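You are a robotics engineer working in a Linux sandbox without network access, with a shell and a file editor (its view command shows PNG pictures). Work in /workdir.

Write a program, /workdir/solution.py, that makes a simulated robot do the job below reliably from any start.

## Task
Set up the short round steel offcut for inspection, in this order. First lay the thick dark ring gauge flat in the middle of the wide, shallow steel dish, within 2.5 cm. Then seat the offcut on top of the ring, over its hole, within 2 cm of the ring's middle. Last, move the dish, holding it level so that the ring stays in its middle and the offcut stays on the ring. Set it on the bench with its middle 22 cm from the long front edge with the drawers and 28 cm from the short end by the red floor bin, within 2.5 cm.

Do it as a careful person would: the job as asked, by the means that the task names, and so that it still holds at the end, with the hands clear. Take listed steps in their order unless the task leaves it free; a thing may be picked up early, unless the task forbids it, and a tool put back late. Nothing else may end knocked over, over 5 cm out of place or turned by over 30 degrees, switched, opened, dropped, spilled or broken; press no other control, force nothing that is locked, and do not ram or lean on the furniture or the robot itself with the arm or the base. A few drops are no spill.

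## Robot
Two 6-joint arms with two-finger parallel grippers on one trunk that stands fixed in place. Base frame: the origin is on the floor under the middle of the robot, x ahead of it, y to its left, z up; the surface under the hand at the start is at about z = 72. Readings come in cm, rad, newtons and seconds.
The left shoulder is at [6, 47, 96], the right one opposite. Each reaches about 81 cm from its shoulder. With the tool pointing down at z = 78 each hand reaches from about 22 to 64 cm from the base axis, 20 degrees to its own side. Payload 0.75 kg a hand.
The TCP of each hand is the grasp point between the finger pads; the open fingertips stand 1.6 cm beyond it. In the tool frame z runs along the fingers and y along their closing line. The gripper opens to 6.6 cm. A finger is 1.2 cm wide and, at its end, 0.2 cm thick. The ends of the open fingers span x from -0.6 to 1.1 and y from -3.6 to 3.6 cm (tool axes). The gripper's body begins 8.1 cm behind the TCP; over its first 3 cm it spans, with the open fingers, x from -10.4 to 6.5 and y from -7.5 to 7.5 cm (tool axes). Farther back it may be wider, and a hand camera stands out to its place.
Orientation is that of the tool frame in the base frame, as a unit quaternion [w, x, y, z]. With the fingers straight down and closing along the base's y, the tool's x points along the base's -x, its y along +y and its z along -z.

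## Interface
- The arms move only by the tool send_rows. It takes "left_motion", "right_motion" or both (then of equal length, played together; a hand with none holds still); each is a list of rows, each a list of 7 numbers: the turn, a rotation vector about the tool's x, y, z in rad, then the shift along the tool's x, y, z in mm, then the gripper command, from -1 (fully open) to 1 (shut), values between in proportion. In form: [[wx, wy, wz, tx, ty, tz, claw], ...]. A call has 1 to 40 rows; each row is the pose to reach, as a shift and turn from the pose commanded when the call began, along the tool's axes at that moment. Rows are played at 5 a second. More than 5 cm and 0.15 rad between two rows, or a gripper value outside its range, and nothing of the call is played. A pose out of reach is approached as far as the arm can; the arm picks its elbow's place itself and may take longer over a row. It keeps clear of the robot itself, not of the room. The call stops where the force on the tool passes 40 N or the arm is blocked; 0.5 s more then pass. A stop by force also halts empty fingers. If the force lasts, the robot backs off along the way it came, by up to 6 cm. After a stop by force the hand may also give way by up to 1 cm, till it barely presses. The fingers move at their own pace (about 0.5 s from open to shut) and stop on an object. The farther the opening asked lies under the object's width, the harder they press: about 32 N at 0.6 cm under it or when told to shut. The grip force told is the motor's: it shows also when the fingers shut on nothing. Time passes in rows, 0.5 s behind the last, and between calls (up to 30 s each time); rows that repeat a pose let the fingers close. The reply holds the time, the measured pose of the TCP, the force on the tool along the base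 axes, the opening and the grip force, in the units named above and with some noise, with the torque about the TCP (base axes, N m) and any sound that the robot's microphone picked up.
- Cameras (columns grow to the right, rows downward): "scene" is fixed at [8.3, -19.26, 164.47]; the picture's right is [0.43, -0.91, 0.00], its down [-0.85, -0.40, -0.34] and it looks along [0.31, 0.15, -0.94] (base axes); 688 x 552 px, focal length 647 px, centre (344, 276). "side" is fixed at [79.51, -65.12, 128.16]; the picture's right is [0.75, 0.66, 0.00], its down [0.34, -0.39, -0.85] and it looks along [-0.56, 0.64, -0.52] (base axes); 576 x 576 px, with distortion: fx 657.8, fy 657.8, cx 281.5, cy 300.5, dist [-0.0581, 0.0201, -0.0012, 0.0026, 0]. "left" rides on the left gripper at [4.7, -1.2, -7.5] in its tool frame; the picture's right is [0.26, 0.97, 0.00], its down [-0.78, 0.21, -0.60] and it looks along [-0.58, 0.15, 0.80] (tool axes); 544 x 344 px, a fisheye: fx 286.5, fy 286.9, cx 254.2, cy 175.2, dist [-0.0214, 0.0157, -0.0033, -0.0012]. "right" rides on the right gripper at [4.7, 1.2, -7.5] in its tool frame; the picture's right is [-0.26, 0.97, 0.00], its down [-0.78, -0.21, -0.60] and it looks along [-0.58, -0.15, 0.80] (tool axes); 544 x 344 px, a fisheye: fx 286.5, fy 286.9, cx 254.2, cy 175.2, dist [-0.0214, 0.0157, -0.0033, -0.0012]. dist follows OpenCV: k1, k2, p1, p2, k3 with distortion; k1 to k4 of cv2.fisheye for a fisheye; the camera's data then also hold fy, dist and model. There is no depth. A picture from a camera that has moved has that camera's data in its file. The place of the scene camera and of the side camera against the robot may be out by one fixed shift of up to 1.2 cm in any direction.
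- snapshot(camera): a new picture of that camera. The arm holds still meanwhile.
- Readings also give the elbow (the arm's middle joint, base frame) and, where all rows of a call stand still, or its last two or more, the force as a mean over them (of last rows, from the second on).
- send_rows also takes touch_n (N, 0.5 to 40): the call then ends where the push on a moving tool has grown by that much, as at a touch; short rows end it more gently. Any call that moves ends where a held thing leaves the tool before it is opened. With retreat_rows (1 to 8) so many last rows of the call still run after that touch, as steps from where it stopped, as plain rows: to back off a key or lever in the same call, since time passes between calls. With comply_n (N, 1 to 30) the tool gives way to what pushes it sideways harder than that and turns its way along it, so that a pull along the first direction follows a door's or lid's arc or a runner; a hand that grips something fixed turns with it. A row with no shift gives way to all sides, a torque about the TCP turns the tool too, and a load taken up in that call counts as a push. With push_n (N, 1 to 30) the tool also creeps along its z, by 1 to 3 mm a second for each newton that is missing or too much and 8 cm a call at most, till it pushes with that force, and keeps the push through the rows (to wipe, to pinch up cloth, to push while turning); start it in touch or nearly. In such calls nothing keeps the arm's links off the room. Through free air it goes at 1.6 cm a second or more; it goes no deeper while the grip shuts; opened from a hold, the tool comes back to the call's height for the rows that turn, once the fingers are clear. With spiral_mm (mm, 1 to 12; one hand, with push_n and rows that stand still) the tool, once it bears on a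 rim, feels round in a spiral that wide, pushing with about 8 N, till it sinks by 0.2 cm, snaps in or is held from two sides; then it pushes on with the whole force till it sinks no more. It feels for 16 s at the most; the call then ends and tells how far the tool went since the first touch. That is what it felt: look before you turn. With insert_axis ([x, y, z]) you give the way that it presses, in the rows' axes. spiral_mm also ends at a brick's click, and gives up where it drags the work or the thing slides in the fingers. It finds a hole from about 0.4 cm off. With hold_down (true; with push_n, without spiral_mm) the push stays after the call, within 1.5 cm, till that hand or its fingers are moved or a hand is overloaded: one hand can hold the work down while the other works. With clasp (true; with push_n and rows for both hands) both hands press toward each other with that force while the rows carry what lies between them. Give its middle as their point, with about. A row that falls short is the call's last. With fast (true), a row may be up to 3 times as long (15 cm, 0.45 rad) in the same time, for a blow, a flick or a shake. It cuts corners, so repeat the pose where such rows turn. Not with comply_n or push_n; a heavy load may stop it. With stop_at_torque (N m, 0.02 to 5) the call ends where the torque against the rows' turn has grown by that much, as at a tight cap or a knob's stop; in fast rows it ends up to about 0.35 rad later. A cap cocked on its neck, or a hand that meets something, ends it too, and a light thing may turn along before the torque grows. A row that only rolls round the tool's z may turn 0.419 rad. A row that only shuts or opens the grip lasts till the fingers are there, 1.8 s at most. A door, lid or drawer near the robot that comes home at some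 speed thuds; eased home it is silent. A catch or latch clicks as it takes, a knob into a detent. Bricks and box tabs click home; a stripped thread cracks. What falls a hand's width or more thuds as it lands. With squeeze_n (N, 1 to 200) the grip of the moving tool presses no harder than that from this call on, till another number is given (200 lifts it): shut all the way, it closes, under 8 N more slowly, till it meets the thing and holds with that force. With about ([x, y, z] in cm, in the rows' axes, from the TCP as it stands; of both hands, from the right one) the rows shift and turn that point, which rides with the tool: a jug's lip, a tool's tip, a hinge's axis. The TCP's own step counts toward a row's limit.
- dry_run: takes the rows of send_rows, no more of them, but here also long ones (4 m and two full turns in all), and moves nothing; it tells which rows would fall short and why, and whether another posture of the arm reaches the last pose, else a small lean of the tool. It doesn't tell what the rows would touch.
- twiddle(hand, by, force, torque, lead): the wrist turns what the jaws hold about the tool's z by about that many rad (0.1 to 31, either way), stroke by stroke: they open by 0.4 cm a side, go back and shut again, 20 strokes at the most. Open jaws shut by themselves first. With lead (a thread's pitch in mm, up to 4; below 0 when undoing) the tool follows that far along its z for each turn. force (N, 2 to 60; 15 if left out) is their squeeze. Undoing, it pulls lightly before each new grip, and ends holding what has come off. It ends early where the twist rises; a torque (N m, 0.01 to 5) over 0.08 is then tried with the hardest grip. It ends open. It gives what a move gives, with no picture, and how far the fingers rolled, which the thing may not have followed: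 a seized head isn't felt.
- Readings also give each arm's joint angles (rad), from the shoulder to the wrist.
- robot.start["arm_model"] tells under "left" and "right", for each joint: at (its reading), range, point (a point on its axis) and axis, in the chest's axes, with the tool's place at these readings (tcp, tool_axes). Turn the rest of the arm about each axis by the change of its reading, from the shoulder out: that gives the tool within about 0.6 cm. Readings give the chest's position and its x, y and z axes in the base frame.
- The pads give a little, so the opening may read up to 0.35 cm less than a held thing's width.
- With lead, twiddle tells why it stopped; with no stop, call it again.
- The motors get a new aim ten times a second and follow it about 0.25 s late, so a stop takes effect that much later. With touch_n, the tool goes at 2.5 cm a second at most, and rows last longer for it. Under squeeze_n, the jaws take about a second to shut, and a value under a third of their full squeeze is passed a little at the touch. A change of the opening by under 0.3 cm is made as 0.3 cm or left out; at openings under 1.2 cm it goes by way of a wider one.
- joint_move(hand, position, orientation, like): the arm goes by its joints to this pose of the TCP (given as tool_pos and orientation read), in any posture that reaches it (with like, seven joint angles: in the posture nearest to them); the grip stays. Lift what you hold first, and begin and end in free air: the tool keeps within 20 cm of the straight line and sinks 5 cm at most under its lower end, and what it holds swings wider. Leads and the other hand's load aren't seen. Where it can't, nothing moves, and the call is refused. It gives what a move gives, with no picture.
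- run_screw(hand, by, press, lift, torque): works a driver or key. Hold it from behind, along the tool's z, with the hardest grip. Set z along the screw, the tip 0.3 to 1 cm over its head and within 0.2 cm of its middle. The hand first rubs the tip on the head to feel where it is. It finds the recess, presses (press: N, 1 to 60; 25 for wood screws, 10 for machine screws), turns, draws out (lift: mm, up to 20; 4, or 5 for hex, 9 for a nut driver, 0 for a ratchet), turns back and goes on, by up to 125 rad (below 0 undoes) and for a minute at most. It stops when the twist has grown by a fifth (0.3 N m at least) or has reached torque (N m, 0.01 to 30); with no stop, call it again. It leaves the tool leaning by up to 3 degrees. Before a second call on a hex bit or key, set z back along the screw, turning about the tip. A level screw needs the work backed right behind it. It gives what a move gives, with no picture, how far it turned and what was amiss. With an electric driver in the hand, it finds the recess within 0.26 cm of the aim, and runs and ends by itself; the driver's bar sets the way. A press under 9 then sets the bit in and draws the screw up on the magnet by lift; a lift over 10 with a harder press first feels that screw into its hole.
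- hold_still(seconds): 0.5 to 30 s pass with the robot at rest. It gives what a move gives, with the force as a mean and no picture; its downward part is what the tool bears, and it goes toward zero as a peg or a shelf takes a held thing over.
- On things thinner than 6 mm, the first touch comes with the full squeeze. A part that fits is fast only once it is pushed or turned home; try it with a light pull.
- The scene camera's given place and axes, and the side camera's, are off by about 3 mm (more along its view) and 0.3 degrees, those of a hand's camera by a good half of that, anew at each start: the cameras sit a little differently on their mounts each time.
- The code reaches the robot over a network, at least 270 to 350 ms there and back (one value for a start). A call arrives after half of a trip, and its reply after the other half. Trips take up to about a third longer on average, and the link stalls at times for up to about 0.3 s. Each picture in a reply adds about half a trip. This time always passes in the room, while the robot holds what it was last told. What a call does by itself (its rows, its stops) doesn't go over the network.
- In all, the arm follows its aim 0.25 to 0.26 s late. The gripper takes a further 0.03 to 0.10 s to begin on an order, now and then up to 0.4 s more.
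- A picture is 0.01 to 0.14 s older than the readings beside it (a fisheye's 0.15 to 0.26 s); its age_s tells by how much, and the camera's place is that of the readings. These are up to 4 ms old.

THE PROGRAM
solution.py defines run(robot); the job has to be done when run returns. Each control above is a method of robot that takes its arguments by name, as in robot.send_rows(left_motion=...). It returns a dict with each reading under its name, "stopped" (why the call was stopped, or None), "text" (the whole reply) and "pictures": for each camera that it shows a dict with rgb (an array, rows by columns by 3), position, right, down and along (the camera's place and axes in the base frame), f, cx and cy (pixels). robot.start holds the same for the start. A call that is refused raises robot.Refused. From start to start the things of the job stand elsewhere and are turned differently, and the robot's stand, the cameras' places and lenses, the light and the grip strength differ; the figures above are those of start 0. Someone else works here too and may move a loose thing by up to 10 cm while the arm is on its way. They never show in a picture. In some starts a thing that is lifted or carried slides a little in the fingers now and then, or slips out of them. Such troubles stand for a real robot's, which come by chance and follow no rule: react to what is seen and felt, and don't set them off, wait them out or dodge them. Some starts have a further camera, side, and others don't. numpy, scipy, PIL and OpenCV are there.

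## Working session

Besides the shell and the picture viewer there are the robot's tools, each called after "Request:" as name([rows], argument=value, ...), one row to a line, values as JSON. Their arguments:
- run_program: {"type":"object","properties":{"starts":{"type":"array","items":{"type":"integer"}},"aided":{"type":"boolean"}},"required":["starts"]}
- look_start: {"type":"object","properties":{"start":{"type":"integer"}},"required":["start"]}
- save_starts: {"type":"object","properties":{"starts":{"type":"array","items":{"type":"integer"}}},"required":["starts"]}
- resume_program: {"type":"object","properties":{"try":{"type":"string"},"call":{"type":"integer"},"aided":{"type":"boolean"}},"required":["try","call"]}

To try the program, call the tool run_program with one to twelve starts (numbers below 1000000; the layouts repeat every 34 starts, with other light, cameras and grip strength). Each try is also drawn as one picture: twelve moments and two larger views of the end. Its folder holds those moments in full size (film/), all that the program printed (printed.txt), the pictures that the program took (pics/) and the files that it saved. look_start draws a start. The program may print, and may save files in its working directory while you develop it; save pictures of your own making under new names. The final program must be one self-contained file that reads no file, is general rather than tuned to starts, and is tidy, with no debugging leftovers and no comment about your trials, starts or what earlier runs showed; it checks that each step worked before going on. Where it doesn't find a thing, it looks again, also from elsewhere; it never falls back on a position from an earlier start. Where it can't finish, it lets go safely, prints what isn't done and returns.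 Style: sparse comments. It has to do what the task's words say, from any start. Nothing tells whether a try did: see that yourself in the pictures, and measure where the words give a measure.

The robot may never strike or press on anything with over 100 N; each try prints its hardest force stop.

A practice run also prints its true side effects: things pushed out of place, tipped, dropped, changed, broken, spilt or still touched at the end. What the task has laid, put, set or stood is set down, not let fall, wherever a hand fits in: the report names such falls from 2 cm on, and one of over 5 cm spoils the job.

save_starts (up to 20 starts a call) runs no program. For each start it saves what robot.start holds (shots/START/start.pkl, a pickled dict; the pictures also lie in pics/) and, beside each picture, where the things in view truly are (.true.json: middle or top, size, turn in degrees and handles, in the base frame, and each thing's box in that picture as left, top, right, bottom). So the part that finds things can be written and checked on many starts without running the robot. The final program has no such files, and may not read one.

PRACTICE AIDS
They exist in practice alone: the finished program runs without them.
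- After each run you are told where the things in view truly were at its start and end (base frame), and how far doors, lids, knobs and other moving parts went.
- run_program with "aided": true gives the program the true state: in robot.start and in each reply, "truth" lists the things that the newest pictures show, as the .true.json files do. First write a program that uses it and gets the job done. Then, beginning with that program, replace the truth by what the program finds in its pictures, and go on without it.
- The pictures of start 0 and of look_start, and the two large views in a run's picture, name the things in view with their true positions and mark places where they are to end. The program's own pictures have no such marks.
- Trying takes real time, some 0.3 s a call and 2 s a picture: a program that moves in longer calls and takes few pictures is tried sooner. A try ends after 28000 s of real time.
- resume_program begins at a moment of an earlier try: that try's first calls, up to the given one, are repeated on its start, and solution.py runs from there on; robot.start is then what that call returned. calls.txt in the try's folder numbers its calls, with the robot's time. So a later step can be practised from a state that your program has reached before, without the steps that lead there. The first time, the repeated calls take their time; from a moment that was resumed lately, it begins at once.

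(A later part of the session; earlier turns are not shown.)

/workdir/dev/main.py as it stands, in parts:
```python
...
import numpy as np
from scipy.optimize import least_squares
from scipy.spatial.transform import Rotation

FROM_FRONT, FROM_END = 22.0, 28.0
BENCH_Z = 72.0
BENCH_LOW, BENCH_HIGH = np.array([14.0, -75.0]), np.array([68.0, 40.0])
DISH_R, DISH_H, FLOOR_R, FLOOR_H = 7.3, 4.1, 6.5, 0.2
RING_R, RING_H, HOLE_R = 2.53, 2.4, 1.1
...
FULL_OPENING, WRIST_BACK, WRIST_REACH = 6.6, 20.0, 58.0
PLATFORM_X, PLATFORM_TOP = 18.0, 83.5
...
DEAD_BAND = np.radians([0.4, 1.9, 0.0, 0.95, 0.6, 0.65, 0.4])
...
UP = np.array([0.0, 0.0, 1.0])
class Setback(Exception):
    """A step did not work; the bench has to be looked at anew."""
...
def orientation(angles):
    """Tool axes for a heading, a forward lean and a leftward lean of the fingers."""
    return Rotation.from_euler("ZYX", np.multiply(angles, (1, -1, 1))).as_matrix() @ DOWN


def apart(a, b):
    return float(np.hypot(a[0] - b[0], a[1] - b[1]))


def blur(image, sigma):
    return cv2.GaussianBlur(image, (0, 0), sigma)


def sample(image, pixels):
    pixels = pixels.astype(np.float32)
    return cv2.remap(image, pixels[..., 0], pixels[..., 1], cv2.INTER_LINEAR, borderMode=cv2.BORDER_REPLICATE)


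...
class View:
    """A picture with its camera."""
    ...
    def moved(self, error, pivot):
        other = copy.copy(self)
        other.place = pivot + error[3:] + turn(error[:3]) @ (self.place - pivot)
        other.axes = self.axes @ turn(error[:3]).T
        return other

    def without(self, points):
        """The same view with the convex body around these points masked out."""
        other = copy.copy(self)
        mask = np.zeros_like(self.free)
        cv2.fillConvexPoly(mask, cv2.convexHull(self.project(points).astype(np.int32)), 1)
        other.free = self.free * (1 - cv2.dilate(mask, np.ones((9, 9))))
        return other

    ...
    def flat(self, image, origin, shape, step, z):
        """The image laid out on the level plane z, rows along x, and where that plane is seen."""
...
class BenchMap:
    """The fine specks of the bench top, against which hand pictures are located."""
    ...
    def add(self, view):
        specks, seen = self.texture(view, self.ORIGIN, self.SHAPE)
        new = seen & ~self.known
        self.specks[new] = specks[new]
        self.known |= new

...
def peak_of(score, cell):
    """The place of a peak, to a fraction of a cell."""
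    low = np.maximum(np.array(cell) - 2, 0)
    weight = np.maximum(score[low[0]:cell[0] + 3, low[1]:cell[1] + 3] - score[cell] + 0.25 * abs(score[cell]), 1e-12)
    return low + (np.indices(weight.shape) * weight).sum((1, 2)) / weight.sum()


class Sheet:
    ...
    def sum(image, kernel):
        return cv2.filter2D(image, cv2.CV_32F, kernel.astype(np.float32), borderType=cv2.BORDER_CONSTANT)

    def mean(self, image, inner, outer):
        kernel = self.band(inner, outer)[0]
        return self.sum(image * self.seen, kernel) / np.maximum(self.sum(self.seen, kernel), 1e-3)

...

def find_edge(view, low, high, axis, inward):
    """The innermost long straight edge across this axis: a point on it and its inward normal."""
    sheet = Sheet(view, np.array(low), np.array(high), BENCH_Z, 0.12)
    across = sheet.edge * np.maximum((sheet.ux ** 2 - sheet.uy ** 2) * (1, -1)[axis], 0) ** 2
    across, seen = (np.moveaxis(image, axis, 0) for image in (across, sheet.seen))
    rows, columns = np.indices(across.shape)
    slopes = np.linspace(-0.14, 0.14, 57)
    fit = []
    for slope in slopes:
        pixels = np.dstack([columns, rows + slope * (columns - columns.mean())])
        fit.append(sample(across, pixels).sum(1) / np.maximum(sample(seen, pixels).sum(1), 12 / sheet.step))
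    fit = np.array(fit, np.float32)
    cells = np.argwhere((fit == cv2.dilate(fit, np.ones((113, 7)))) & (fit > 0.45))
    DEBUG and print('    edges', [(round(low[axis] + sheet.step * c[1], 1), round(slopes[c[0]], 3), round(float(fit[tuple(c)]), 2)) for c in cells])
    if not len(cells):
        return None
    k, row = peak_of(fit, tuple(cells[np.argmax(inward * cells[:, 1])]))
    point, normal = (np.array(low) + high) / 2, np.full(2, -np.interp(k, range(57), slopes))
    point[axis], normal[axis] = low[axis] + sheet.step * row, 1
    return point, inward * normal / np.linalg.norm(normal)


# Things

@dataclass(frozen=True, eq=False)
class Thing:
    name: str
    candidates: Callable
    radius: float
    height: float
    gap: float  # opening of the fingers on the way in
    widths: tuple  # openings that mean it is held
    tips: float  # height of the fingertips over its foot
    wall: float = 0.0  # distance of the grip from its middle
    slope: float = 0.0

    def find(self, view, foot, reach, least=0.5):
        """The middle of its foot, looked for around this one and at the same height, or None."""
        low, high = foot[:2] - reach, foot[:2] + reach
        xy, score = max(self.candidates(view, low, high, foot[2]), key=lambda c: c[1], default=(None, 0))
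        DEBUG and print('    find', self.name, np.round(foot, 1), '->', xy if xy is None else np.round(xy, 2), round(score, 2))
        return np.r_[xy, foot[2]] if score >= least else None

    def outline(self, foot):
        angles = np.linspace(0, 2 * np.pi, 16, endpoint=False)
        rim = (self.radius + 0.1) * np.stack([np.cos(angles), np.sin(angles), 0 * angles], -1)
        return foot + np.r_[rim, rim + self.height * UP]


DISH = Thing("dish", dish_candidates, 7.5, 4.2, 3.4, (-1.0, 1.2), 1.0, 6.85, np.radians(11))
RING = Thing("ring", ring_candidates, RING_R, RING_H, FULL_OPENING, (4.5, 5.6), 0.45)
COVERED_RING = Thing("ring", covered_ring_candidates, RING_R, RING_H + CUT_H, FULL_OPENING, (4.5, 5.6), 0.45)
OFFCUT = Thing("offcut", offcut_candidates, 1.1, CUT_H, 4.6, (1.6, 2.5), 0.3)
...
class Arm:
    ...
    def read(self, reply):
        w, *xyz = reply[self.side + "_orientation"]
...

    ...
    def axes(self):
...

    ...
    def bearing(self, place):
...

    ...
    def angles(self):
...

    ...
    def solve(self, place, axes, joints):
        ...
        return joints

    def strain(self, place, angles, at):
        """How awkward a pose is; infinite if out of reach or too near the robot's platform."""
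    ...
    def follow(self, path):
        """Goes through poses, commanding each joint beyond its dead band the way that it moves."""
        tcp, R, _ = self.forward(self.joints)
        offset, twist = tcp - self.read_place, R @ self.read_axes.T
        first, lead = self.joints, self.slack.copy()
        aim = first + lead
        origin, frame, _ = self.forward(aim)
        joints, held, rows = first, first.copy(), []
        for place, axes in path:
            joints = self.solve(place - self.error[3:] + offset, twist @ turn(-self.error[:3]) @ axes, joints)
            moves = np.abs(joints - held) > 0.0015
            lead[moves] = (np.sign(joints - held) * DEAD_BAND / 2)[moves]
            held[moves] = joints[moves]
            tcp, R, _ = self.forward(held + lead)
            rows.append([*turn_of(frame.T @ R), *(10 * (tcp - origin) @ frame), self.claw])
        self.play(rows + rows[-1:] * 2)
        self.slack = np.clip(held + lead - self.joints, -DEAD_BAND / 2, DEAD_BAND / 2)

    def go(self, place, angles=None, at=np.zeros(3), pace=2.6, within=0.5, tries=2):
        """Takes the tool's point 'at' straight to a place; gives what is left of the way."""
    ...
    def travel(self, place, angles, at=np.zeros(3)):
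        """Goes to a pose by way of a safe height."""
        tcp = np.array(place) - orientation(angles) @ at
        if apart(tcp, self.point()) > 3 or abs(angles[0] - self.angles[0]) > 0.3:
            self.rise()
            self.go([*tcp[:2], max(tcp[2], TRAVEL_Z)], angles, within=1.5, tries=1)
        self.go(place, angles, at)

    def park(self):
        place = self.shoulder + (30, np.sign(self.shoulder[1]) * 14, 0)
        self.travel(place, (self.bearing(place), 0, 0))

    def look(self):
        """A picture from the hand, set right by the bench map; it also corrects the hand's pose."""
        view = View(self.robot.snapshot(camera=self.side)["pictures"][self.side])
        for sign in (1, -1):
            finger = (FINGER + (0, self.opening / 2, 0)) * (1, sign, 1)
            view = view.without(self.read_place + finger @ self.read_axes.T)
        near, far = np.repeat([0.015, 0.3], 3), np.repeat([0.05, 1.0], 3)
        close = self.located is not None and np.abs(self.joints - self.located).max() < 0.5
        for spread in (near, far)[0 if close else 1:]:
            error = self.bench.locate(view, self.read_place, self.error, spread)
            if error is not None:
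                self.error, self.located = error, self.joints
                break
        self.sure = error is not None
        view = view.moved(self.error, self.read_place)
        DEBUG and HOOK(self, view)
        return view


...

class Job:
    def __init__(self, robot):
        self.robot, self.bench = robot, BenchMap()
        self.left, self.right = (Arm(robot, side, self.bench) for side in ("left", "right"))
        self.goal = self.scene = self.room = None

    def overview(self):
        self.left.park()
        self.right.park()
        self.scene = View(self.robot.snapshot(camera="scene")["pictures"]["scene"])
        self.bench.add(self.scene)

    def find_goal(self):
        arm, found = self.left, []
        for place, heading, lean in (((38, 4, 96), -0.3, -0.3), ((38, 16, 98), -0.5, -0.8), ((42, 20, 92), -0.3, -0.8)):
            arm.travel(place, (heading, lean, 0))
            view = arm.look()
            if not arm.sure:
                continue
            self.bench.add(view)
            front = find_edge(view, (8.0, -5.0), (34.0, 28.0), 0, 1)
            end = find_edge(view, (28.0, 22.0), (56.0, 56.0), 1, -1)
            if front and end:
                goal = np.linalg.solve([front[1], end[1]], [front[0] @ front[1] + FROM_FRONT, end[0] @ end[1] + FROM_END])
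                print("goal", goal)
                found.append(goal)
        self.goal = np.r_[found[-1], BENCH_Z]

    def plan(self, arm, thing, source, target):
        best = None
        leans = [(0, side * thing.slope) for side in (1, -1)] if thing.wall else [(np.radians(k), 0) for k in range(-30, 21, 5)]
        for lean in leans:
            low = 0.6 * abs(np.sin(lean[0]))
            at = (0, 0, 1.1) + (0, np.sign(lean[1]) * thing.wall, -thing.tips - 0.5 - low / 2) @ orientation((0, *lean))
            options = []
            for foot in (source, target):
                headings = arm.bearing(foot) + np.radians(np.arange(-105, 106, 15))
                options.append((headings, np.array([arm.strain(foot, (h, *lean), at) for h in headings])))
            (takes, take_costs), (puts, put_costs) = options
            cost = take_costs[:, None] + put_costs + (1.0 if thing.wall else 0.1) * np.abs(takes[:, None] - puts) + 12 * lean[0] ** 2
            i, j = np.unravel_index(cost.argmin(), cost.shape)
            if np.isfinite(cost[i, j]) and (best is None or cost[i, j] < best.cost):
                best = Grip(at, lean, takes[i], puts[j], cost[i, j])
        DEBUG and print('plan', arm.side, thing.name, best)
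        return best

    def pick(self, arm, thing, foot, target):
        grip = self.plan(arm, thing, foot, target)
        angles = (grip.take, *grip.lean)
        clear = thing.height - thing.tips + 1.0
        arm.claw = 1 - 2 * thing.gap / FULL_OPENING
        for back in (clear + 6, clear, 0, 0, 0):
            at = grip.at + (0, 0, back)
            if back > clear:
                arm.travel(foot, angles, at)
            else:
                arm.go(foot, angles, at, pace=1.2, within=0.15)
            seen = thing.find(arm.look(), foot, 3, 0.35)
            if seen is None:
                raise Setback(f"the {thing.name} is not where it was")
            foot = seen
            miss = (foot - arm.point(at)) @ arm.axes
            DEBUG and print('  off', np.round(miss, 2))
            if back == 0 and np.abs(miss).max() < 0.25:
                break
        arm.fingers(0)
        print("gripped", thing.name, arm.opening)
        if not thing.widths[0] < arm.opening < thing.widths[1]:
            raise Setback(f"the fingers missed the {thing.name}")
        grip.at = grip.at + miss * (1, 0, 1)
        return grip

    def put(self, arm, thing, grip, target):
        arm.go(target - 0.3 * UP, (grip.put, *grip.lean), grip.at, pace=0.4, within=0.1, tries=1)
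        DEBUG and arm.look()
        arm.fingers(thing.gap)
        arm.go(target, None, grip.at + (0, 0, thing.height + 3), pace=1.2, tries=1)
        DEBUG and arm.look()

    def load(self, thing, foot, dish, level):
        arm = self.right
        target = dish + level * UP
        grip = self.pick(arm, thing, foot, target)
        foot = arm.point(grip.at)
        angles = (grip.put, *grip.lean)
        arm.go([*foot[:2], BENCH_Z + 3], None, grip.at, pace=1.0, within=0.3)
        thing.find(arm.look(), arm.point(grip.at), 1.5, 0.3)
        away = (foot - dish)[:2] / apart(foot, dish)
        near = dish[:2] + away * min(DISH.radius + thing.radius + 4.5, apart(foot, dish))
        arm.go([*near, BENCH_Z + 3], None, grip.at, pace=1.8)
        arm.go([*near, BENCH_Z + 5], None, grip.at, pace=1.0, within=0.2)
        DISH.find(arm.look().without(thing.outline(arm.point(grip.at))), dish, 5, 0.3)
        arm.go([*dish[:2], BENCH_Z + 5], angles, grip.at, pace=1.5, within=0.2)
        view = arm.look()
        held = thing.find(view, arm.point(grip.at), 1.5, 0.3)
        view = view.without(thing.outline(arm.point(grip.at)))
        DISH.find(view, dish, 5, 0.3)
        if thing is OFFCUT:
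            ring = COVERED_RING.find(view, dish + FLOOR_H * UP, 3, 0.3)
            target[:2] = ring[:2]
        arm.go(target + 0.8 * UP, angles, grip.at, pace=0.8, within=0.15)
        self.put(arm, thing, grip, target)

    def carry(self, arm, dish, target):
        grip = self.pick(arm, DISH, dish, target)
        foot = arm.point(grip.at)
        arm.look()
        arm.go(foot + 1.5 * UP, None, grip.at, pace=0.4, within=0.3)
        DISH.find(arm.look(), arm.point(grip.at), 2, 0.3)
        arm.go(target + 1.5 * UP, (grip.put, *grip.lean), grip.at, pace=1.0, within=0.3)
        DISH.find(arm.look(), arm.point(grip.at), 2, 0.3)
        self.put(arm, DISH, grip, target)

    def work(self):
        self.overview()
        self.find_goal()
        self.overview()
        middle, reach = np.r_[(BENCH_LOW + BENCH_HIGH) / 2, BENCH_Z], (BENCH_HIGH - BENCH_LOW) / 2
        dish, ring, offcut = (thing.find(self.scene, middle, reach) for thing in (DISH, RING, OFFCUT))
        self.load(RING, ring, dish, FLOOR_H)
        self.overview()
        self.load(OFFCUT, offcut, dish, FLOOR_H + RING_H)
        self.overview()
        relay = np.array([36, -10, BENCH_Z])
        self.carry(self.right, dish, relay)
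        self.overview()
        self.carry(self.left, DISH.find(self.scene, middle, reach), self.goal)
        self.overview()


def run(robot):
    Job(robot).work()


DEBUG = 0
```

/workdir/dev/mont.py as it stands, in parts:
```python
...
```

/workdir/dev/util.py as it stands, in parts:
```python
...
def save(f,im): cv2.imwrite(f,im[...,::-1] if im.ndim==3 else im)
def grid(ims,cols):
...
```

View /workdir/start0/pics/000_scene.png

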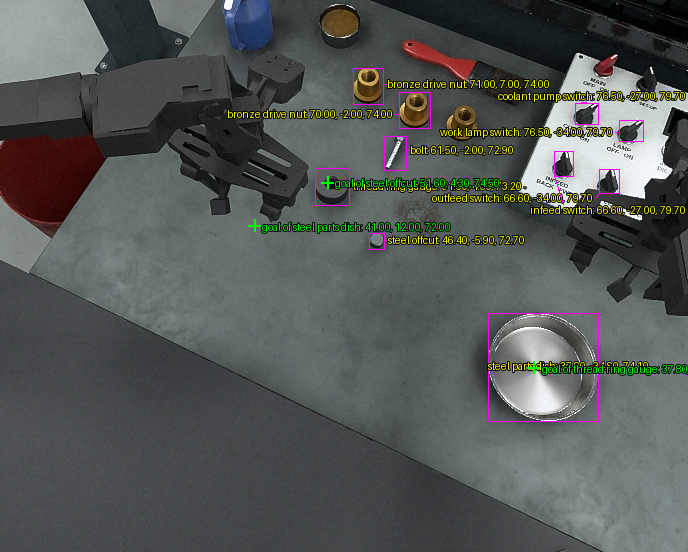

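View /workdir/start0/pics/000_side.png

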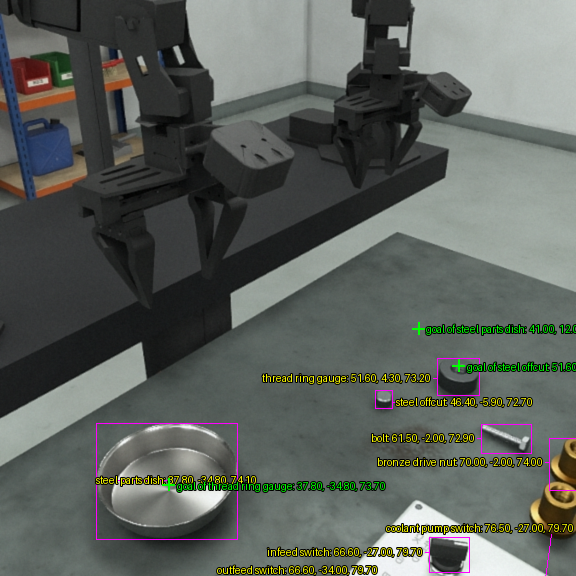

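```bash
cd /workdir/dev; python3 - <<'E'
s=open('main.py').read()
old=s[s.index("    def find_goal(self):"):s.index("    def plan(self")]
new='''    def find_goal(self):
        arm, fronts, ends = self.left, [], []
        for place, heading, lean in (((38, 4, 96), -0.3, -0.3), ((38, 16, 92), 0.5, 0.0), ((42, 16, 90), -2.0, 0.0), ((42, 10, 88), -2.6, 0.0)):
            arm.travel(place, (heading, lean, 0))
            view = arm.look()
            if not arm.sure:
                continue
            self.bench.add(view)
            fronts.append(find_edge(view, (8.0, -8.0), (34.0, 28.0), 0, 1))
            ends.append(find_edge(view, (28.0, 22.0), (56.0, 56.0), 1, -1))
        front, end = [f for f in fronts if f][-1], [f for f in ends if f][0]
        goal = np.linalg.solve([front[1], end[1]], [front[0] @ front[1] + FROM_FRONT, end[0] @ end[1] + FROM_END])
        print("goal", goal)
        self.goal = np.r_[goal, BENCH_Z]

'''
s=s.replace(old,new)
open('main.py','w').write(s)
E
cat main.py tail.py > ../solution.py
```

```text
(no output)
```

Request:
run_program(starts=[7], aided=true)

```text
start 7: the program ran to its end; ended at 61 s after 25 calls; force stops 0; side effects: none; picture: runs/007_start7/film.png
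truly, at the start (base frame, cm): thread ring gauge middle [37.7, -13.9, 73.2], turned -179.0 degrees; steel parts dish middle [29.8, -31.5, 74.1], turned 163.0 degrees; steel offcut middle [30.2, -16.8, 72.7], turned -12.0 degrees; steel bench top top [49.0, -60.0, 72.0], turned -180.0 degrees; bolt middle [49.0, -9.8, 72.9], turned 180.0 degrees; green start button middle [61.6, -41.0, 79.1], slid to -0.0 (shut 0.0, open 0.4); outfeed switch middle [61.6, -34.0, 79.7], turned to 0.0 degrees (shut 0.0, open 60.0); black stop button middle [61.6, -47.5, 79.1], slid to -0.0 (shut 0.0, open 0.4); infeed switch middle [61.6, -27.0, 79.7], turned to 0.0 degrees (shut 0.0, open 60.0); blue reset button middle [61.6, -54.0, 79.1], slid to -0.0 (shut 0.0, open 0.4); red emergency stop middle [63.0, -61.3, 80.9], slid to 0.0 (shut 0.0, open 0.6); bronze drive nut middle [65.0, -2.0, 74.0], turned -160.0 degrees; white jog dies button middle [71.5, -41.0, 79.1], slid to -0.0 (shut 0.0, open 0.4); work lamp switch middle [71.5, -34.0, 79.7], turned to 60.0 degrees (shut 0.0, open 60.0); grey jog pusher button middle [71.5, -47.5, 79.1], slid to -0.0 (shut 0.0, open 0.4); bronze drive nut middle [66.0, 7.0, 74.0], turned -140.0 degrees
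truly, at the end (base frame, cm): thread ring gauge middle [38.5, -20.1, 73.2], turned -180.0 degrees; steel parts dish middle [29.8, -31.5, 74.1], turned 163.0 degrees; steel offcut middle [30.2, -16.8, 72.7], turned -12.0 degrees; steel bench top top [49.0, -60.0, 72.0], turned -180.0 degrees; bolt middle [49.0, -9.8, 72.9], turned 180.0 degrees; infeed switch middle [61.6, -27.0, 79.7], turned to 0.0 degrees (shut 0.0, open 60.0); bronze drive nut middle [66.0, -10.0, 74.0], turned 180.0 degrees; bronze drive nut middle [65.0, -2.0, 74.0], turned -160.0 degrees; outfeed switch middle [61.6, -34.0, 79.7], turned to 0.0 degrees (shut 0.0, open 60.0); bronze drive nut middle [66.0, 7.0, 74.0], turned -140.0 degrees; green start button middle [61.6, -41.0, 79.1], slid to -0.0 (shut 0.0, open 0.4); coolant pump switch middle [71.5, -27.0, 79.7], turned to 60.0 degrees (shut 0.0, open 60.0); work lamp switch middle [71.5, -34.0, 79.7], turned to 60.0 degrees (shut 0.0, open 60.0); paint brush middle [76.5, -6.0, 72.8], turned -92.0 degrees; black stop button middle [61.6, -47.5, 79.1], slid to -0.0 (shut 0.0, open 0.4); white jog dies button middle [71.5, -41.0, 79.1], slid to -0.0 (shut 0.0, open 0.4)
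truly, parts that move: green start button slides from 0 (shut) to 4 (open) mm: -0 at the start, -0 to -0 on the way, -0 at the end; outfeed switch turns from 0 (shut) to 60 (open) degrees: 0 at the start, 0 to 0 on the way, 0 at the end; black stop button slides from 0 (shut) to 4 (open) mm: -0 at the start, -0 to -0 on the way, -0 at the end; infeed switch turns from 0 (shut) to 60 (open) degrees: 0 at the start, 0 to 0 on the way, 0 at the end; blue reset button slides from 0 (shut) to 4 (open) mm: -0 at the start, -0 to -0 on the way, -0 at the end; red emergency stop slides from 0 (shut) to 6 (open) mm: 0 at the start, 0 to 0 on the way, 0 at the end; white jog dies button slides from 0 (shut) to 4 (open) mm: -0 at the start, -0 to -0 on the way, -0 at the end; work lamp switch turns from 0 (shut) to 60 (open) degrees: 60 at the start, 60 to 60 on the way, 60 at the end
Traceback (most recent call last):
  File "solution.py", line 602, in pick
    raise Setback(f"the {thing.name} is not where it was")
<run_path>.Setback: the ring is not where it was
goal [40.56919935 11.9222866 ]
Traceback (most recent call last):
<run_path>.Setback: the ring is not where it was
```

```bash
cd /workdir; cat runs/007_start7/dbg.txt | cut -c1-200 | head -80; ls runs/007_start7/pics; python3 dev/mont.py dev/m1.png 3 0.8 runs/007_start7/pics/*left.png runs/007_start7/pics/*right.png
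```

```text
  go left [36. 61. 96.] [25.  0.  0.] miss [-0.52 -2.5  -0.97] [-1.2 -1.3 -0.8]
  go left [36. 61. 96.] [25.  0.  0.] miss [-0.02  0.15 -0.52] [ 0.  -1.4 -0.3]
  go left [36. 61. 96.] [25.  0.  0.] miss [ 0.06  0.15 -0.39] [ 0.1 -0.2 -0.1]
  go right [ 36. -61.  96.] [-25.   0.   0.] miss [ 0.04  0.06 -0.4 ] [ 0.1 -0.5  0.8]
  [5 scene] {'gauge': ([37.7, -13.9, 73.2], 0), 'dish': ([29.8, -31.5, 74.1], 0), 'offcut': ([30.2, -16.8, 72.7], 0)}
  go left [38.  4. 96.] [-17. -17.   0.] miss [-1.06  1.54 -1.65] [ 0.1 -0.2  1.5]
  go left [38.  4. 96.] [-17. -17.   0.] miss [-1.27  1.91 -2.31] [ 0.  -0.5  1.1]
  go left [38.  4. 96.] [-17. -17.   0.] miss [-1.08  1.82 -0.79] [0.1 0.7 0.5]
  [9 left] 
    reg 248 142 [ 4.1 -2.9  0.5] [ 0.95  0.42 -0.76] wide
    edges []
    edges [(np.float64(39.9), np.float64(0.0), 0.92), (np.float64(49.8), np.float64(0.0), 0.49), (np.float64(52.0), np.float64(0.0), 0.52)]
  go left [38. 16. 92.] [29.  0.  0.] miss [0.08 0.24 0.42] [ 0.   0.1 -0.8]
  [11 left] 
    reg 254 142 [ 3.9 -2.  -1. ] [ 0.95  0.57 -0.56] wide
    edges []
    edges [(np.float64(40.0), np.float64(0.0), 0.9), (np.float64(39.0), np.float64(0.095), 0.48)]
  go left [42. 16. 90.] [-115.    0.    0.] miss [0.02 0.11 0.73] [6.1 0.2 0.9]
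  go left [42. 16. 90.] [-115.    0.    0.] miss [0.03 0.02 0.  ] [ 0.3  0.4 -0.2]
  [14 left] 
    reg 225 84 [ 3.8 -1.9 -1. ] [ 1.    0.31 -0.61] wide
    edges [(np.float64(18.4), np.float64(-0.04), 0.67), (np.float64(15.0), np.float64(0.015), 0.74), (np.float64(14.4), np.float64(0.055), 0.74)]
    edges []
  go left [42. 10. 88.] [-149.    0.    0.] miss [ 0.03  0.11 -0.11] [-0.2 -0.1 -0.1]
  [16 left] 
    reg 225 102 [ 3.9 -2.6 -0.8] [ 0.86  0.21 -0.62] wide
    edges [(np.float64(14.8), np.float64(-0.035), 0.88), (np.float64(11.1), np.float64(0.0), 0.74), (np.float64(18.4), np.float64(0.05), 0.71)]
    edges []
goal [40.56919935 11.9222866 ]
  go left [36. 61. 96.] [25.  0.  0.] miss [  1.26 -11.53  -1.92] [-39.5   0.   -1. ]
  go left [36. 61. 96.] [25.  0.  0.] miss [-0.07  0.09 -0.31] [ 0.3 -0.3 -0.3]
  [19 scene] 
    find dish [ 41.  -17.5  72. ] -> [ 30.74 -31.25] 0.62
    find ring [ 41.  -17.5  72. ] -> [ 38.42 -13.73] 0.82
    find offcut [ 41.  -17.5  72. ] -> [ 30.86 -16.62] 0.92
plan right ring Grip(at=array([0.  , 0.  , 2.05]), lean=(np.float64(0.0), 0), take=np.float64(0.7991563397043535), put=np.float64(0.5681702531115369), cost=np.float64(0.023098608659281664))
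  go right [ 38.4 -13.7  87. ] [46.  0.  0.] miss [ 0.21 -0.42 -0.8 ] [-0.  -1.4 -0.7]
  go right [ 38.4 -13.7  72. ] [46.  0.  0.] miss [-0.12 -0.36 -0.89] [ 0.3 -0.9 -0.5]
  go right [ 38.4 -13.7  72. ] [46.  0.  0.] miss [-0.51 -0.51 -0.97] [-0.1 -1.6  0. ]
  [23 right] 
    reg 165 79 [-0.3  1.8 -2.1] [ 0.72 -0.13  0.27] wide
    find ring [ 38.4 -13.7  72. ] -> [ 38.54 -13.74] 0.8
  off [-0.61  0.31 -0.71]
  go right [ 38.5 -13.7  72. ] [46.  0.  0.] miss [ 0.09 -0.08  0.08] [ 0.3  0.1 -0.3]
  [25 right] {'gauge': ([38.5, -20.1, 73.2], 0)}
    reg 83 26 [-0.2  1.6 -2.4] [ 0.63 -0.15  0.25] 
    find ring [ 38.5 -13.7  72. ] -> None 0
Traceback (most recent call last):
  File "solution.py", line 705, in run
    try: _run(_Rec(robot))
         ~~~~^^^^^^^^^^^^^
  File "solution.py", line 674, in run
    Job(robot).work()
    ~~~~~~~~~~~~~~~^^
  File "solution.py", line 662, in work
    self.load(RING, ring, dish, FLOOR_H)
    ~~~~~~~~~^^^^^^^^^^^^^^^^^^^^^^^^^^^
  File "solution.py", line 625, in load
    grip = self.pick(arm, thing, foot, target)
  File "solution.py", line 602, in pick
    raise Setback(f"the {thing.name} is not where it was")
<run_path>.Setback: the ring is not where it was
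000_left.json
000_left.png
000_right.json
000_right.png
000_scene.json
000_scene.png
000_side.json
000_side.png
007_scene.json
007_scene.png
012_left.json
012_left.png
015_left.json
015_left.png
019_left.json
019_left.png
022_left.json
022_left.png
026_scene.json
026_scene.png
031_right.json
031_right.png
034_right.json
034_right.png
```

View /workdir/dev/m1.png

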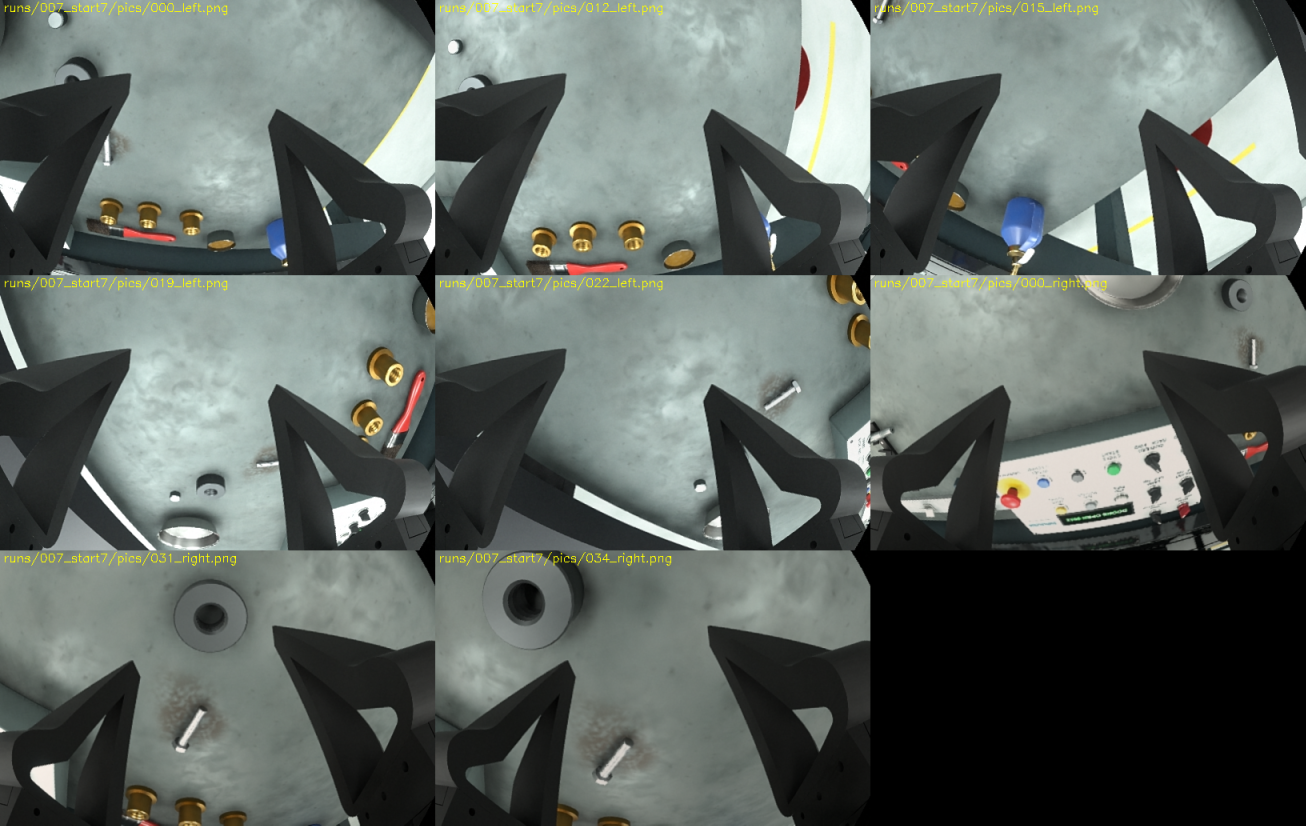

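```bash
cd /workdir/dev; cat > off.py <<'E'
import pickle,sys,numpy as np,cv2,importlib.util
sys.path.insert(0,'/workdir/dev')
import main as M
from util import save,grid
def log(run):
    import glob
    d=glob.glob(f'/workdir/runs/{run}*')[0]
    return pickle.load(open(d+'/log.pkl','rb'))
def views(run):
    """yields (call no, camera, corrected masked View, truth dict, look info)"""
    L=log(run); n=0; out=[]
    for k,(name,kw,o) in enumerate(L):
        if name in('start','look'): continue
        n+=1
        if name!='snapshot': continue
        v=M.View(o['pictures'][kw['camera']]); info=None
        T={t['name'].split()[-1]:t for t in o.get('truth',[])}
        if kw['camera']!='scene' and k+1<len(L) and L[k+1][0]=='look':
            info=L[k+1][1]
            for s in (1,-1):
                v=v.without(info['place']+((M.FINGER+(0,info['opening']/2,0))*(1,s,1))@info['axes'].T)
            v=v.moved(info['error'],info['place'])
        out.append((n,kw['camera'],v,T,info))
    return out
def top(v,lo,hi,z=72,step=0.12):
    lo=np.array(lo,float);shape=tuple(((np.array(hi)-lo)/step).astype(int))
    im,seen=v.flat(v.rgb,lo,shape,step,z)
    im=im*(0.45+0.55*seen[...,None])
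    return im.astype(np.uint8)[::-1,::-1].copy()
E
python3 - <<'E'
from off import *
V=views('007')
save('m1.png',grid([np.clip(top(v,(4,-12),(58,56),step=0.13)*1.5,0,255).astype(np.uint8) for n,c,v,T,i in V if c=='left'],2))
E
```

```text
(no output)
```

View /workdir/dev/m1.png

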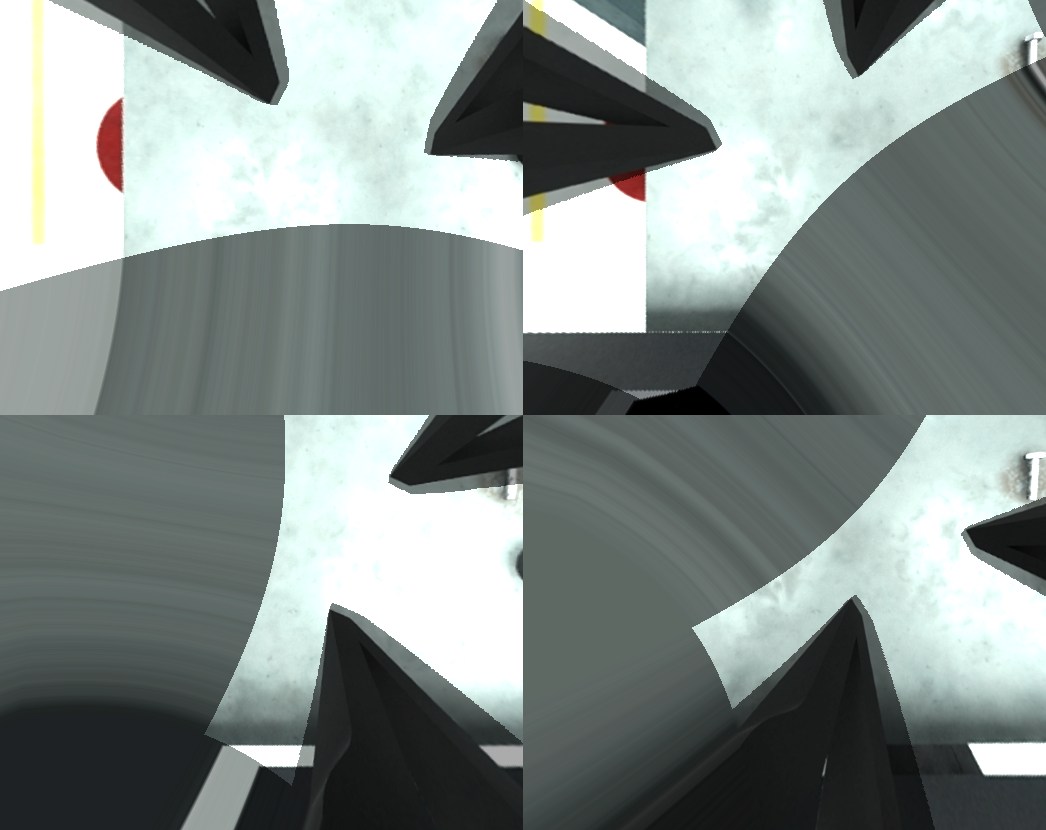

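```bash
cd /workdir/dev; cp main.py main_v0.py; python3 - <<'E'
s=open('main.py').read()
s=s.replace("from scipy.optimize import least_squares\n","from scipy.ndimage import median_filter\nfrom scipy.optimize import least_squares\nfrom scipy.spatial import cKDTree\n")
old=s[s.index("def find_edge("):s.index("# Things")]
new='''def find_edge(view, low, high, axis, inward):
    """The innermost long, sharp, straight edge across this axis: a point on it and its inward normal."""
    step, low = 0.15, np.array(low)
    grey, seen = view.flat(view.grey, low, tuple(((high - low) / step).astype(int)), step, BENCH_Z)
    grey, seen = (np.moveaxis(image, axis, 0) for image in (blur(grey, 1.0), cv2.erode(seen.astype(np.float32), np.ones((7, 7)))))
    rise = np.gradient(grey, axis=0)
    rise -= median_filter(rise, (17, 1))
    sharp = seen * rise ** 2 / (rise ** 2 + 0.015 ** 2)
    rows, columns = np.indices(sharp.shape)
    slopes = np.linspace(-0.14, 0.14, 57)
    fit = []
    for slope in slopes:
        pixels = np.dstack([columns, rows + slope * (columns - columns.mean())])
        fit.append(sample(sharp, pixels).sum(1) / np.maximum(sample(seen, pixels).sum(1), 14 / step))
    fit = np.array(fit, np.float32)
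    cells = np.argwhere((fit == cv2.dilate(fit, np.ones((113, 13)))) & (fit > 0.5))
    DEBUG and print('    edges', [(float(round(low[axis] + step * c[1], 1)), float(round(slopes[c[0]], 3)), round(float(fit[tuple(c)]), 2)) for c in cells])
    if not len(cells):
        return None
    k, row = peak_of(fit, tuple(cells[np.argmax(inward * cells[:, 1])]))
    point, normal = (low + high) / 2, np.full(2, -np.interp(k, range(len(slopes)), slopes))
    point[axis], normal[axis] = low[axis] + step * row, 1
    return point, inward * normal / np.linalg.norm(normal)


'''
s=s.replace(old,new)
s=s.replace('''        self.slack = np.clip(held + lead - self.joints, -DEAD_BAND / 2, DEAD_BAND / 2)
''','''        stuck = np.abs(self.joints - first) < 0.003
        self.slack = np.where(stuck, np.clip(held + lead - self.joints, -DEAD_BAND / 2, DEAD_BAND / 2), lead)
''')
old=s[s.index("@dataclass\nclass Grip"):s.index("# Arms")]
new='''@dataclass
class Move:
    """One hand's trip with a thing; 'at' is the middle of the thing's foot in tool axes."""
    arm: "Arm"
    thing: Thing
    source: np.ndarray
    target: np.ndarray
    at: np.ndarray
    take: tuple
    put: tuple
    cost: float


'''
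s=s.replace(old,new)
s=s.replace('''    def look(self):
''','''    def inspect(self, place):
        """A picture of this place on the bench from above, or None if the hand can't get there."""
        at = np.array([-4.2, 0.0, 17.0])
        poses = [(self.bearing(place) + swing, lean, 0) for swing in np.radians(np.arange(-90, 91, 30)) for lean in (-0.2, 0, 0.2, 0.4)]
        costs = [self.strain(place, angles, at) + 5 * (angles[1] + 0.2) ** 2 for angles in poses]
        if np.isinf(min(costs)):
            return None
        self.travel(place, poses[np.argmin(costs)], at)
        return self.look()

    def look(self):
''')
s=s.replace("        self.go(place, angles, at)\n\n    def park","        self.go(place, angles, at, within=1.0)\n\n    def park")
s=s.replace("        self.travel(place, (self.bearing(place), 0, 0))\n","        if np.linalg.norm(self.point() - place) > 4:\n            self.travel(place, (self.bearing(place), 0, 0))\n")
old=s[s.index("class Job:"):s.index("def run(robot)")]
new='''class Job:
    def __init__(self, robot):
        self.robot, self.bench = robot, BenchMap()
        self.left, self.right = self.arms = [Arm(robot, side, self.bench) for side in ("left", "right")]
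        self.goal, self.places, self.clutter = None, {}, None

    def overview(self):
        for arm in self.arms:
            arm.park()
        scene = View(self.robot.snapshot(camera="scene")["pictures"]["scene"])
        self.bench.add(scene)
        return scene

    def measure_edge(self, poses, *where):
        """A bench edge on which two pictures agree."""
        edges = []
        for place, heading in poses:
            self.left.travel(place, (heading, 0, 0))
            view = self.left.look()
            if not self.left.sure:
                continue
            self.bench.add(view)
            edge = find_edge(view, *where)
            if edge is None:
                continue
            for other in edges:
                if abs((edge[0] - other[0]) @ edge[1]) < 0.7:
                    return np.mean([edge, other], axis=0)
            edges.append(edge)
        raise Setback("an edge of the bench was not found")

    def find_goal(self):
        self.overview()
        end = self.measure_edge((((34, 8, 94), -0.2), ((38, 16, 92), 1.2), ((42, 20, 90), 1.4), ((36, 18, 94), -0.2)),
                                (28.0, 22.0), (56.0, 56.0), 1, -1)
        front = self.measure_edge((((42, 14, 89), -3.0), ((45, 18, 90), -2.9), ((42, 10, 88), -3.2), ((46, 22, 88), -2.6)),
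                                  (8.0, -4.0), (34.0, 28.0), 0, 1)
        goal = np.linalg.solve([front[1], end[1]], [front[0] @ front[1] + FROM_FRONT, end[0] @ end[1] + FROM_END])
        DEBUG and print("goal", goal)
        self.goal = np.r_[goal, BENCH_Z]

    def spot(self, view, middle, reach):
        """Notes what the view shows of the things not found yet."""
        places = self.places

        def note(thing, foot):
            if foot is not None:
                places[thing] = foot

        if DISH not in places:
            note(DISH, DISH.find(view, middle, reach, 0.4))
        if RING not in places and DISH in places:
            floor = places[DISH] + FLOOR_H * UP
            ring = COVERED_RING.find(view, floor, FLOOR_R - RING_R)
            note(RING, ring if ring is not None and apart(ring, floor) < FLOOR_R - RING_R + 0.5 else None)
        if RING not in places:
            note(RING, RING.find(view, middle, reach))
        if OFFCUT not in places and RING in places:
            note(OFFCUT, OFFCUT.find(view, places[RING] + RING_H * UP, 2.0, 0.35))
        if OFFCUT not in places:
            note(OFFCUT, OFFCUT.find(view, middle, reach))

    def survey(self):
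        """Finds the three things, with the hands' cameras where the scene camera doesn't show them."""
        scene = self.overview()
        last, self.places = self.places, {}
        self.spot(scene, np.r_[(BENCH_LOW + BENCH_HIGH) / 2, BENCH_Z], (BENCH_HIGH - BENCH_LOW) / 2)
        aims = [place[:2] for thing, place in last.items() if thing not in self.places]
        aims += [(x, y) for y in (-18, -34, -50, -64, -2, 14, 28) for x in (34, 52)]
        for aim in aims:
            if len(self.places) == 3:
                break
            aim = np.r_[aim, BENCH_Z]
            arm, other = sorted(self.arms, key=lambda arm: apart(arm.shoulder, aim))
            other.park()
            view = arm.inspect(aim)
            if view is not None:
                if arm.sure:
                    self.bench.add(view)
                self.spot(view, aim, 13)
        missing = [thing.name for thing in (DISH, RING, OFFCUT) if thing not in self.places]
        if missing:
            raise Setback(f"the {' and the '.join(missing)} can't be found")
        for thing, foot in self.places.items():
            scene = scene.without(thing.outline(foot))
        step = 0.4
        plain, seen = scene.flat(scene.plain, BENCH_LOW, tuple(((BENCH_HIGH - BENCH_LOW + (8, 0)) / step).astype(int)), step, BENCH_Z + 1)
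        busy = cv2.morphologyEx((seen & (plain < 0.5)).astype(np.uint8), cv2.MORPH_OPEN, np.ones((4, 4)))
        self.clutter = BENCH_LOW + step * np.argwhere(busy)
        DEBUG and print('survey', {t.name: np.round(p, 1).tolist() for t, p in self.places.items()})

    def obstacles(self, thing):
        """The ground plan of everything but this thing and what goes with it."""
        mine = self.places[thing]
        others = [other.outline(foot)[:, :2] for other, foot in self.places.items()
                  if other is not thing and not (apart(foot, mine) < thing.radius and foot[2] > mine[2])]
        return cKDTree(np.concatenate([self.clutter, *others]))

    def plan(self, arm, thing, source, target):
        """The easiest way for this arm to take a thing from one place to another, or None."""
        best, obstacles = None, self.obstacles(thing)
        leans = [(0, side * thing.slope) for side in (1, -1)] if thing.wall else [(np.radians(k), 0) for k in range(-30, 21, 5)]
        for lean in leans:
            low = 0.6 * abs(np.sin(lean[0]))
            at = (0, 0, 1.1) + (0, np.sign(lean[1]) * thing.wall, -thing.tips - 0.5 - low / 2) @ orientation((0, *lean))
            fingers = np.array([(0, side * (thing.gap / 2 + out), z) for side in (1, -1) for out, z in ((0.3, 1.6), (2, -2))]) - at
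            options = []
            for foot in (source, target):
                headings = arm.bearing(foot) + np.radians(np.arange(-105, 106, 15))
                costs = np.array([arm.strain(foot, (h, *lean), at) for h in headings])
                if foot is source or foot[2] < BENCH_Z + 0.1:
                    room = obstacles.query([(foot + fingers @ orientation((h, *lean)).T)[:, :2] for h in headings])[0]
                    costs += (np.maximum(2.5 - room, 0) ** 2).sum(1)
                options.append((headings, costs))
            (takes, take_costs), (puts, put_costs) = options
            cost = take_costs[:, None] + put_costs + (0.5 if thing.wall else 0.1) * np.abs(takes[:, None] - puts) + 12 * lean[0] ** 2
            i, j = np.unravel_index(cost.argmin(), cost.shape)
            if np.isfinite(cost[i, j]) and (best is None or cost[i, j] < best.cost):
                best = Move(arm, thing, source, target, at, (takes[i], *lean), (puts[j], *lean), cost[i, j])
        return best

    def route(self, thing, target):
        """The first move toward the target: straight there, or to a free place for the other hand."""
        source, obstacles = self.places[thing], self.obstacles(thing)

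        def crowding(a, b):
            return max(thing.radius + 2 - obstacles.query(np.linspace(a[:2], b[:2], 20))[0].min(), 0)

        def cost(move):
            return np.inf if move is None else move.cost + (crowding(move.source, move.target) if thing is DISH else 0)

        def easiest(a, b):
            return min((self.plan(arm, thing, a, b) for arm in self.arms), key=cost)

        best = easiest(source, target)
        least = cost(best)
        for x in self.goal[0] + np.array([-8, -2, 4]):
            for y in (-16, -10, -4, 2):
                stop = np.array([max(x, PLATFORM_X + 13), y, BENCH_Z])
                detour = 4 + 5 * crowding(stop, stop) + 0.02 * (apart(source, stop) + apart(stop, target))
                if detour < least and apart(source, stop) > 5:
                    first = easiest(source, stop)
                    total = detour + cost(first) + cost(easiest(stop, target))
                    if total < least:
                        best, least = first, total
        if best is None:
            raise Setback(f"the {thing.name} is out of reach")
        DEBUG and print('route', best.arm.side, thing.name, np.round(best.source, 1), np.round(best.target, 1), np.round(np.degrees([best.take, best.put])).tolist(), round(least, 1))
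        return best

    def pick(self, move):
        arm, thing, foot = move.arm, move.thing, move.source
        clear = thing.height - thing.tips + 1.0
        for other in self.arms:
            if other is not arm:
                other.park()
        arm.claw = 1 - 2 * thing.gap / FULL_OPENING
        arm.travel(foot, move.take, move.at + (0, 0, clear + 7))
        for back in (clear, 0, 0, 0, None):
            foot = thing.find(arm.look(), foot, 3, 0.35)
            if foot is None:
                raise Setback(f"the {thing.name} is not where it was")
            miss = (foot - arm.point(move.at)) @ arm.axes
            DEBUG and print('  off', np.round(miss, 2))
            if back is None or np.abs(miss).max() < 0.25:
                break
            if np.hypot(*miss[:2]) > 0.5 and back == 0:
                arm.go(foot, move.take, move.at + (0, 0, clear), pace=1.2, within=0.15)
            arm.go(foot, move.take, move.at + (0, 0, back), pace=1.2, within=0.15)
        arm.fingers(0)
        DEBUG and print("gripped", thing.name, arm.opening)
        if not thing.widths[0] < arm.opening < thing.widths[1]:
            raise Setback(f"the fingers missed the {thing.name}")
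        move.at = move.at + miss * (1, 0, 1)

    def put(self, move, target):
        arm, thing = move.arm, move.thing
        arm.go(target - 0.3 * UP, move.put, move.at, pace=0.4, within=0.1, tries=1)
        DEBUG and arm.look()
        arm.fingers(thing.gap)
        arm.go(target, None, move.at + (0, 0, thing.height + 3), pace=1.2, tries=1)
        DEBUG and arm.look()
        self.places[thing] = target

    def load(self, move):
        arm, thing, target, dish = move.arm, move.thing, move.target.copy(), self.places[DISH]
        foot = arm.point(move.at)
        arm.go([*foot[:2], BENCH_Z + 3], None, move.at, pace=1.0, within=0.3)
        thing.find(arm.look(), arm.point(move.at), 1.5, 0.3)
        away = (foot - dish)[:2] / apart(foot, dish)
        near = dish[:2] + away * min(DISH.radius + thing.radius + 4.5, apart(foot, dish))
        arm.go([*near, BENCH_Z + 3], None, move.at, pace=1.8)
        arm.go([*near, BENCH_Z + 5], None, move.at, pace=1.0, within=0.2)
        DISH.find(arm.look().without(thing.outline(arm.point(move.at))), dish, 5, 0.3)
        arm.go([*dish[:2], BENCH_Z + 5], move.put, move.at, pace=1.5, within=0.2)
        view = arm.look()
        held = thing.find(view, arm.point(move.at), 1.5, 0.3)
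        view = view.without(thing.outline(arm.point(move.at)))
        seen = DISH.find(view, dish, 11, 0.3)
        if seen is not None:
            dish = seen
            target[:2] = dish[:2]
        if thing is OFFCUT:
            ring = COVERED_RING.find(view, dish + FLOOR_H * UP, 3, 0.3)
            target[:2] = ring[:2]
        arm.go(target + 0.8 * UP, move.put, move.at, pace=0.8, within=0.15)
        self.put(move, target)

    def carry(self, move):
        arm, thing = move.arm, move.thing
        foot = arm.point(move.at)
        arm.look()
        arm.go(foot + 1.5 * UP, None, move.at, pace=0.4, within=0.3)
        thing.find(arm.look(), arm.point(move.at), 2, 0.3)
        arm.go(move.target + 1.5 * UP, move.put, move.at, pace=1.0, within=0.3)
        thing.find(arm.look(), arm.point(move.at), 2, 0.3)
        self.put(move, move.target)

    def next_step(self):
        """The thing that has to be moved next and where to, or None."""
        dish, ring, offcut = (self.places[thing] for thing in (DISH, RING, OFFCUT))
        if apart(ring, dish) > 1.8:
            return RING, dish + FLOOR_H * UP
        if apart(offcut, ring) > 1.4:
            return OFFCUT, ring + RING_H * UP
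        if apart(dish, self.goal) > 1.6:
            return DISH, self.goal
        return None

    def work(self):
        for _ in range(8):
            try:
                if self.goal is None:
                    self.find_goal()
                self.survey()
                step = self.next_step()
                if step is None:
                    print("Done.")
                    return
                move = self.route(*step)
                self.pick(move)
                if move.target[2] > BENCH_Z:
                    self.load(move)
                else:
                    self.carry(move)
            except Setback as setback:
                print(f"Looking again: {setback}.")
                for arm in self.arms:
                    if arm.claw > 0.9:
                        arm.fingers(4)


'''
s=s.replace(old,new)
s=s.replace("np.linspace(0, 2 * np.pi, 16, endpoint=False)\n        rim","np.linspace(0, 2 * np.pi, 36, endpoint=False)\n        rim")
open('main.py','w').write(s)
E
cat main.py tail.py > ../solution.py
python3 - <<'E'
from off import *
M.DEBUG=1
V=views('007')
for n,c,v,T,i in V:
    if c=='left':
        M.find_edge(v,(28.0, 22.0), (56.0, 56.0), 1, -1);M.find_edge(v,(8.0, -4.0), (34.0, 28.0), 0, 1)
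E
```

```text
    edges [(40.0, 0.0, 0.98)]
    edges []
    edges [(40.0, 0.0, 0.96)]
    edges []
    edges []
    edges [(14.6, 0.055, 0.59)]
    edges []
    edges [(15.0, 0.0, 0.59)]
```

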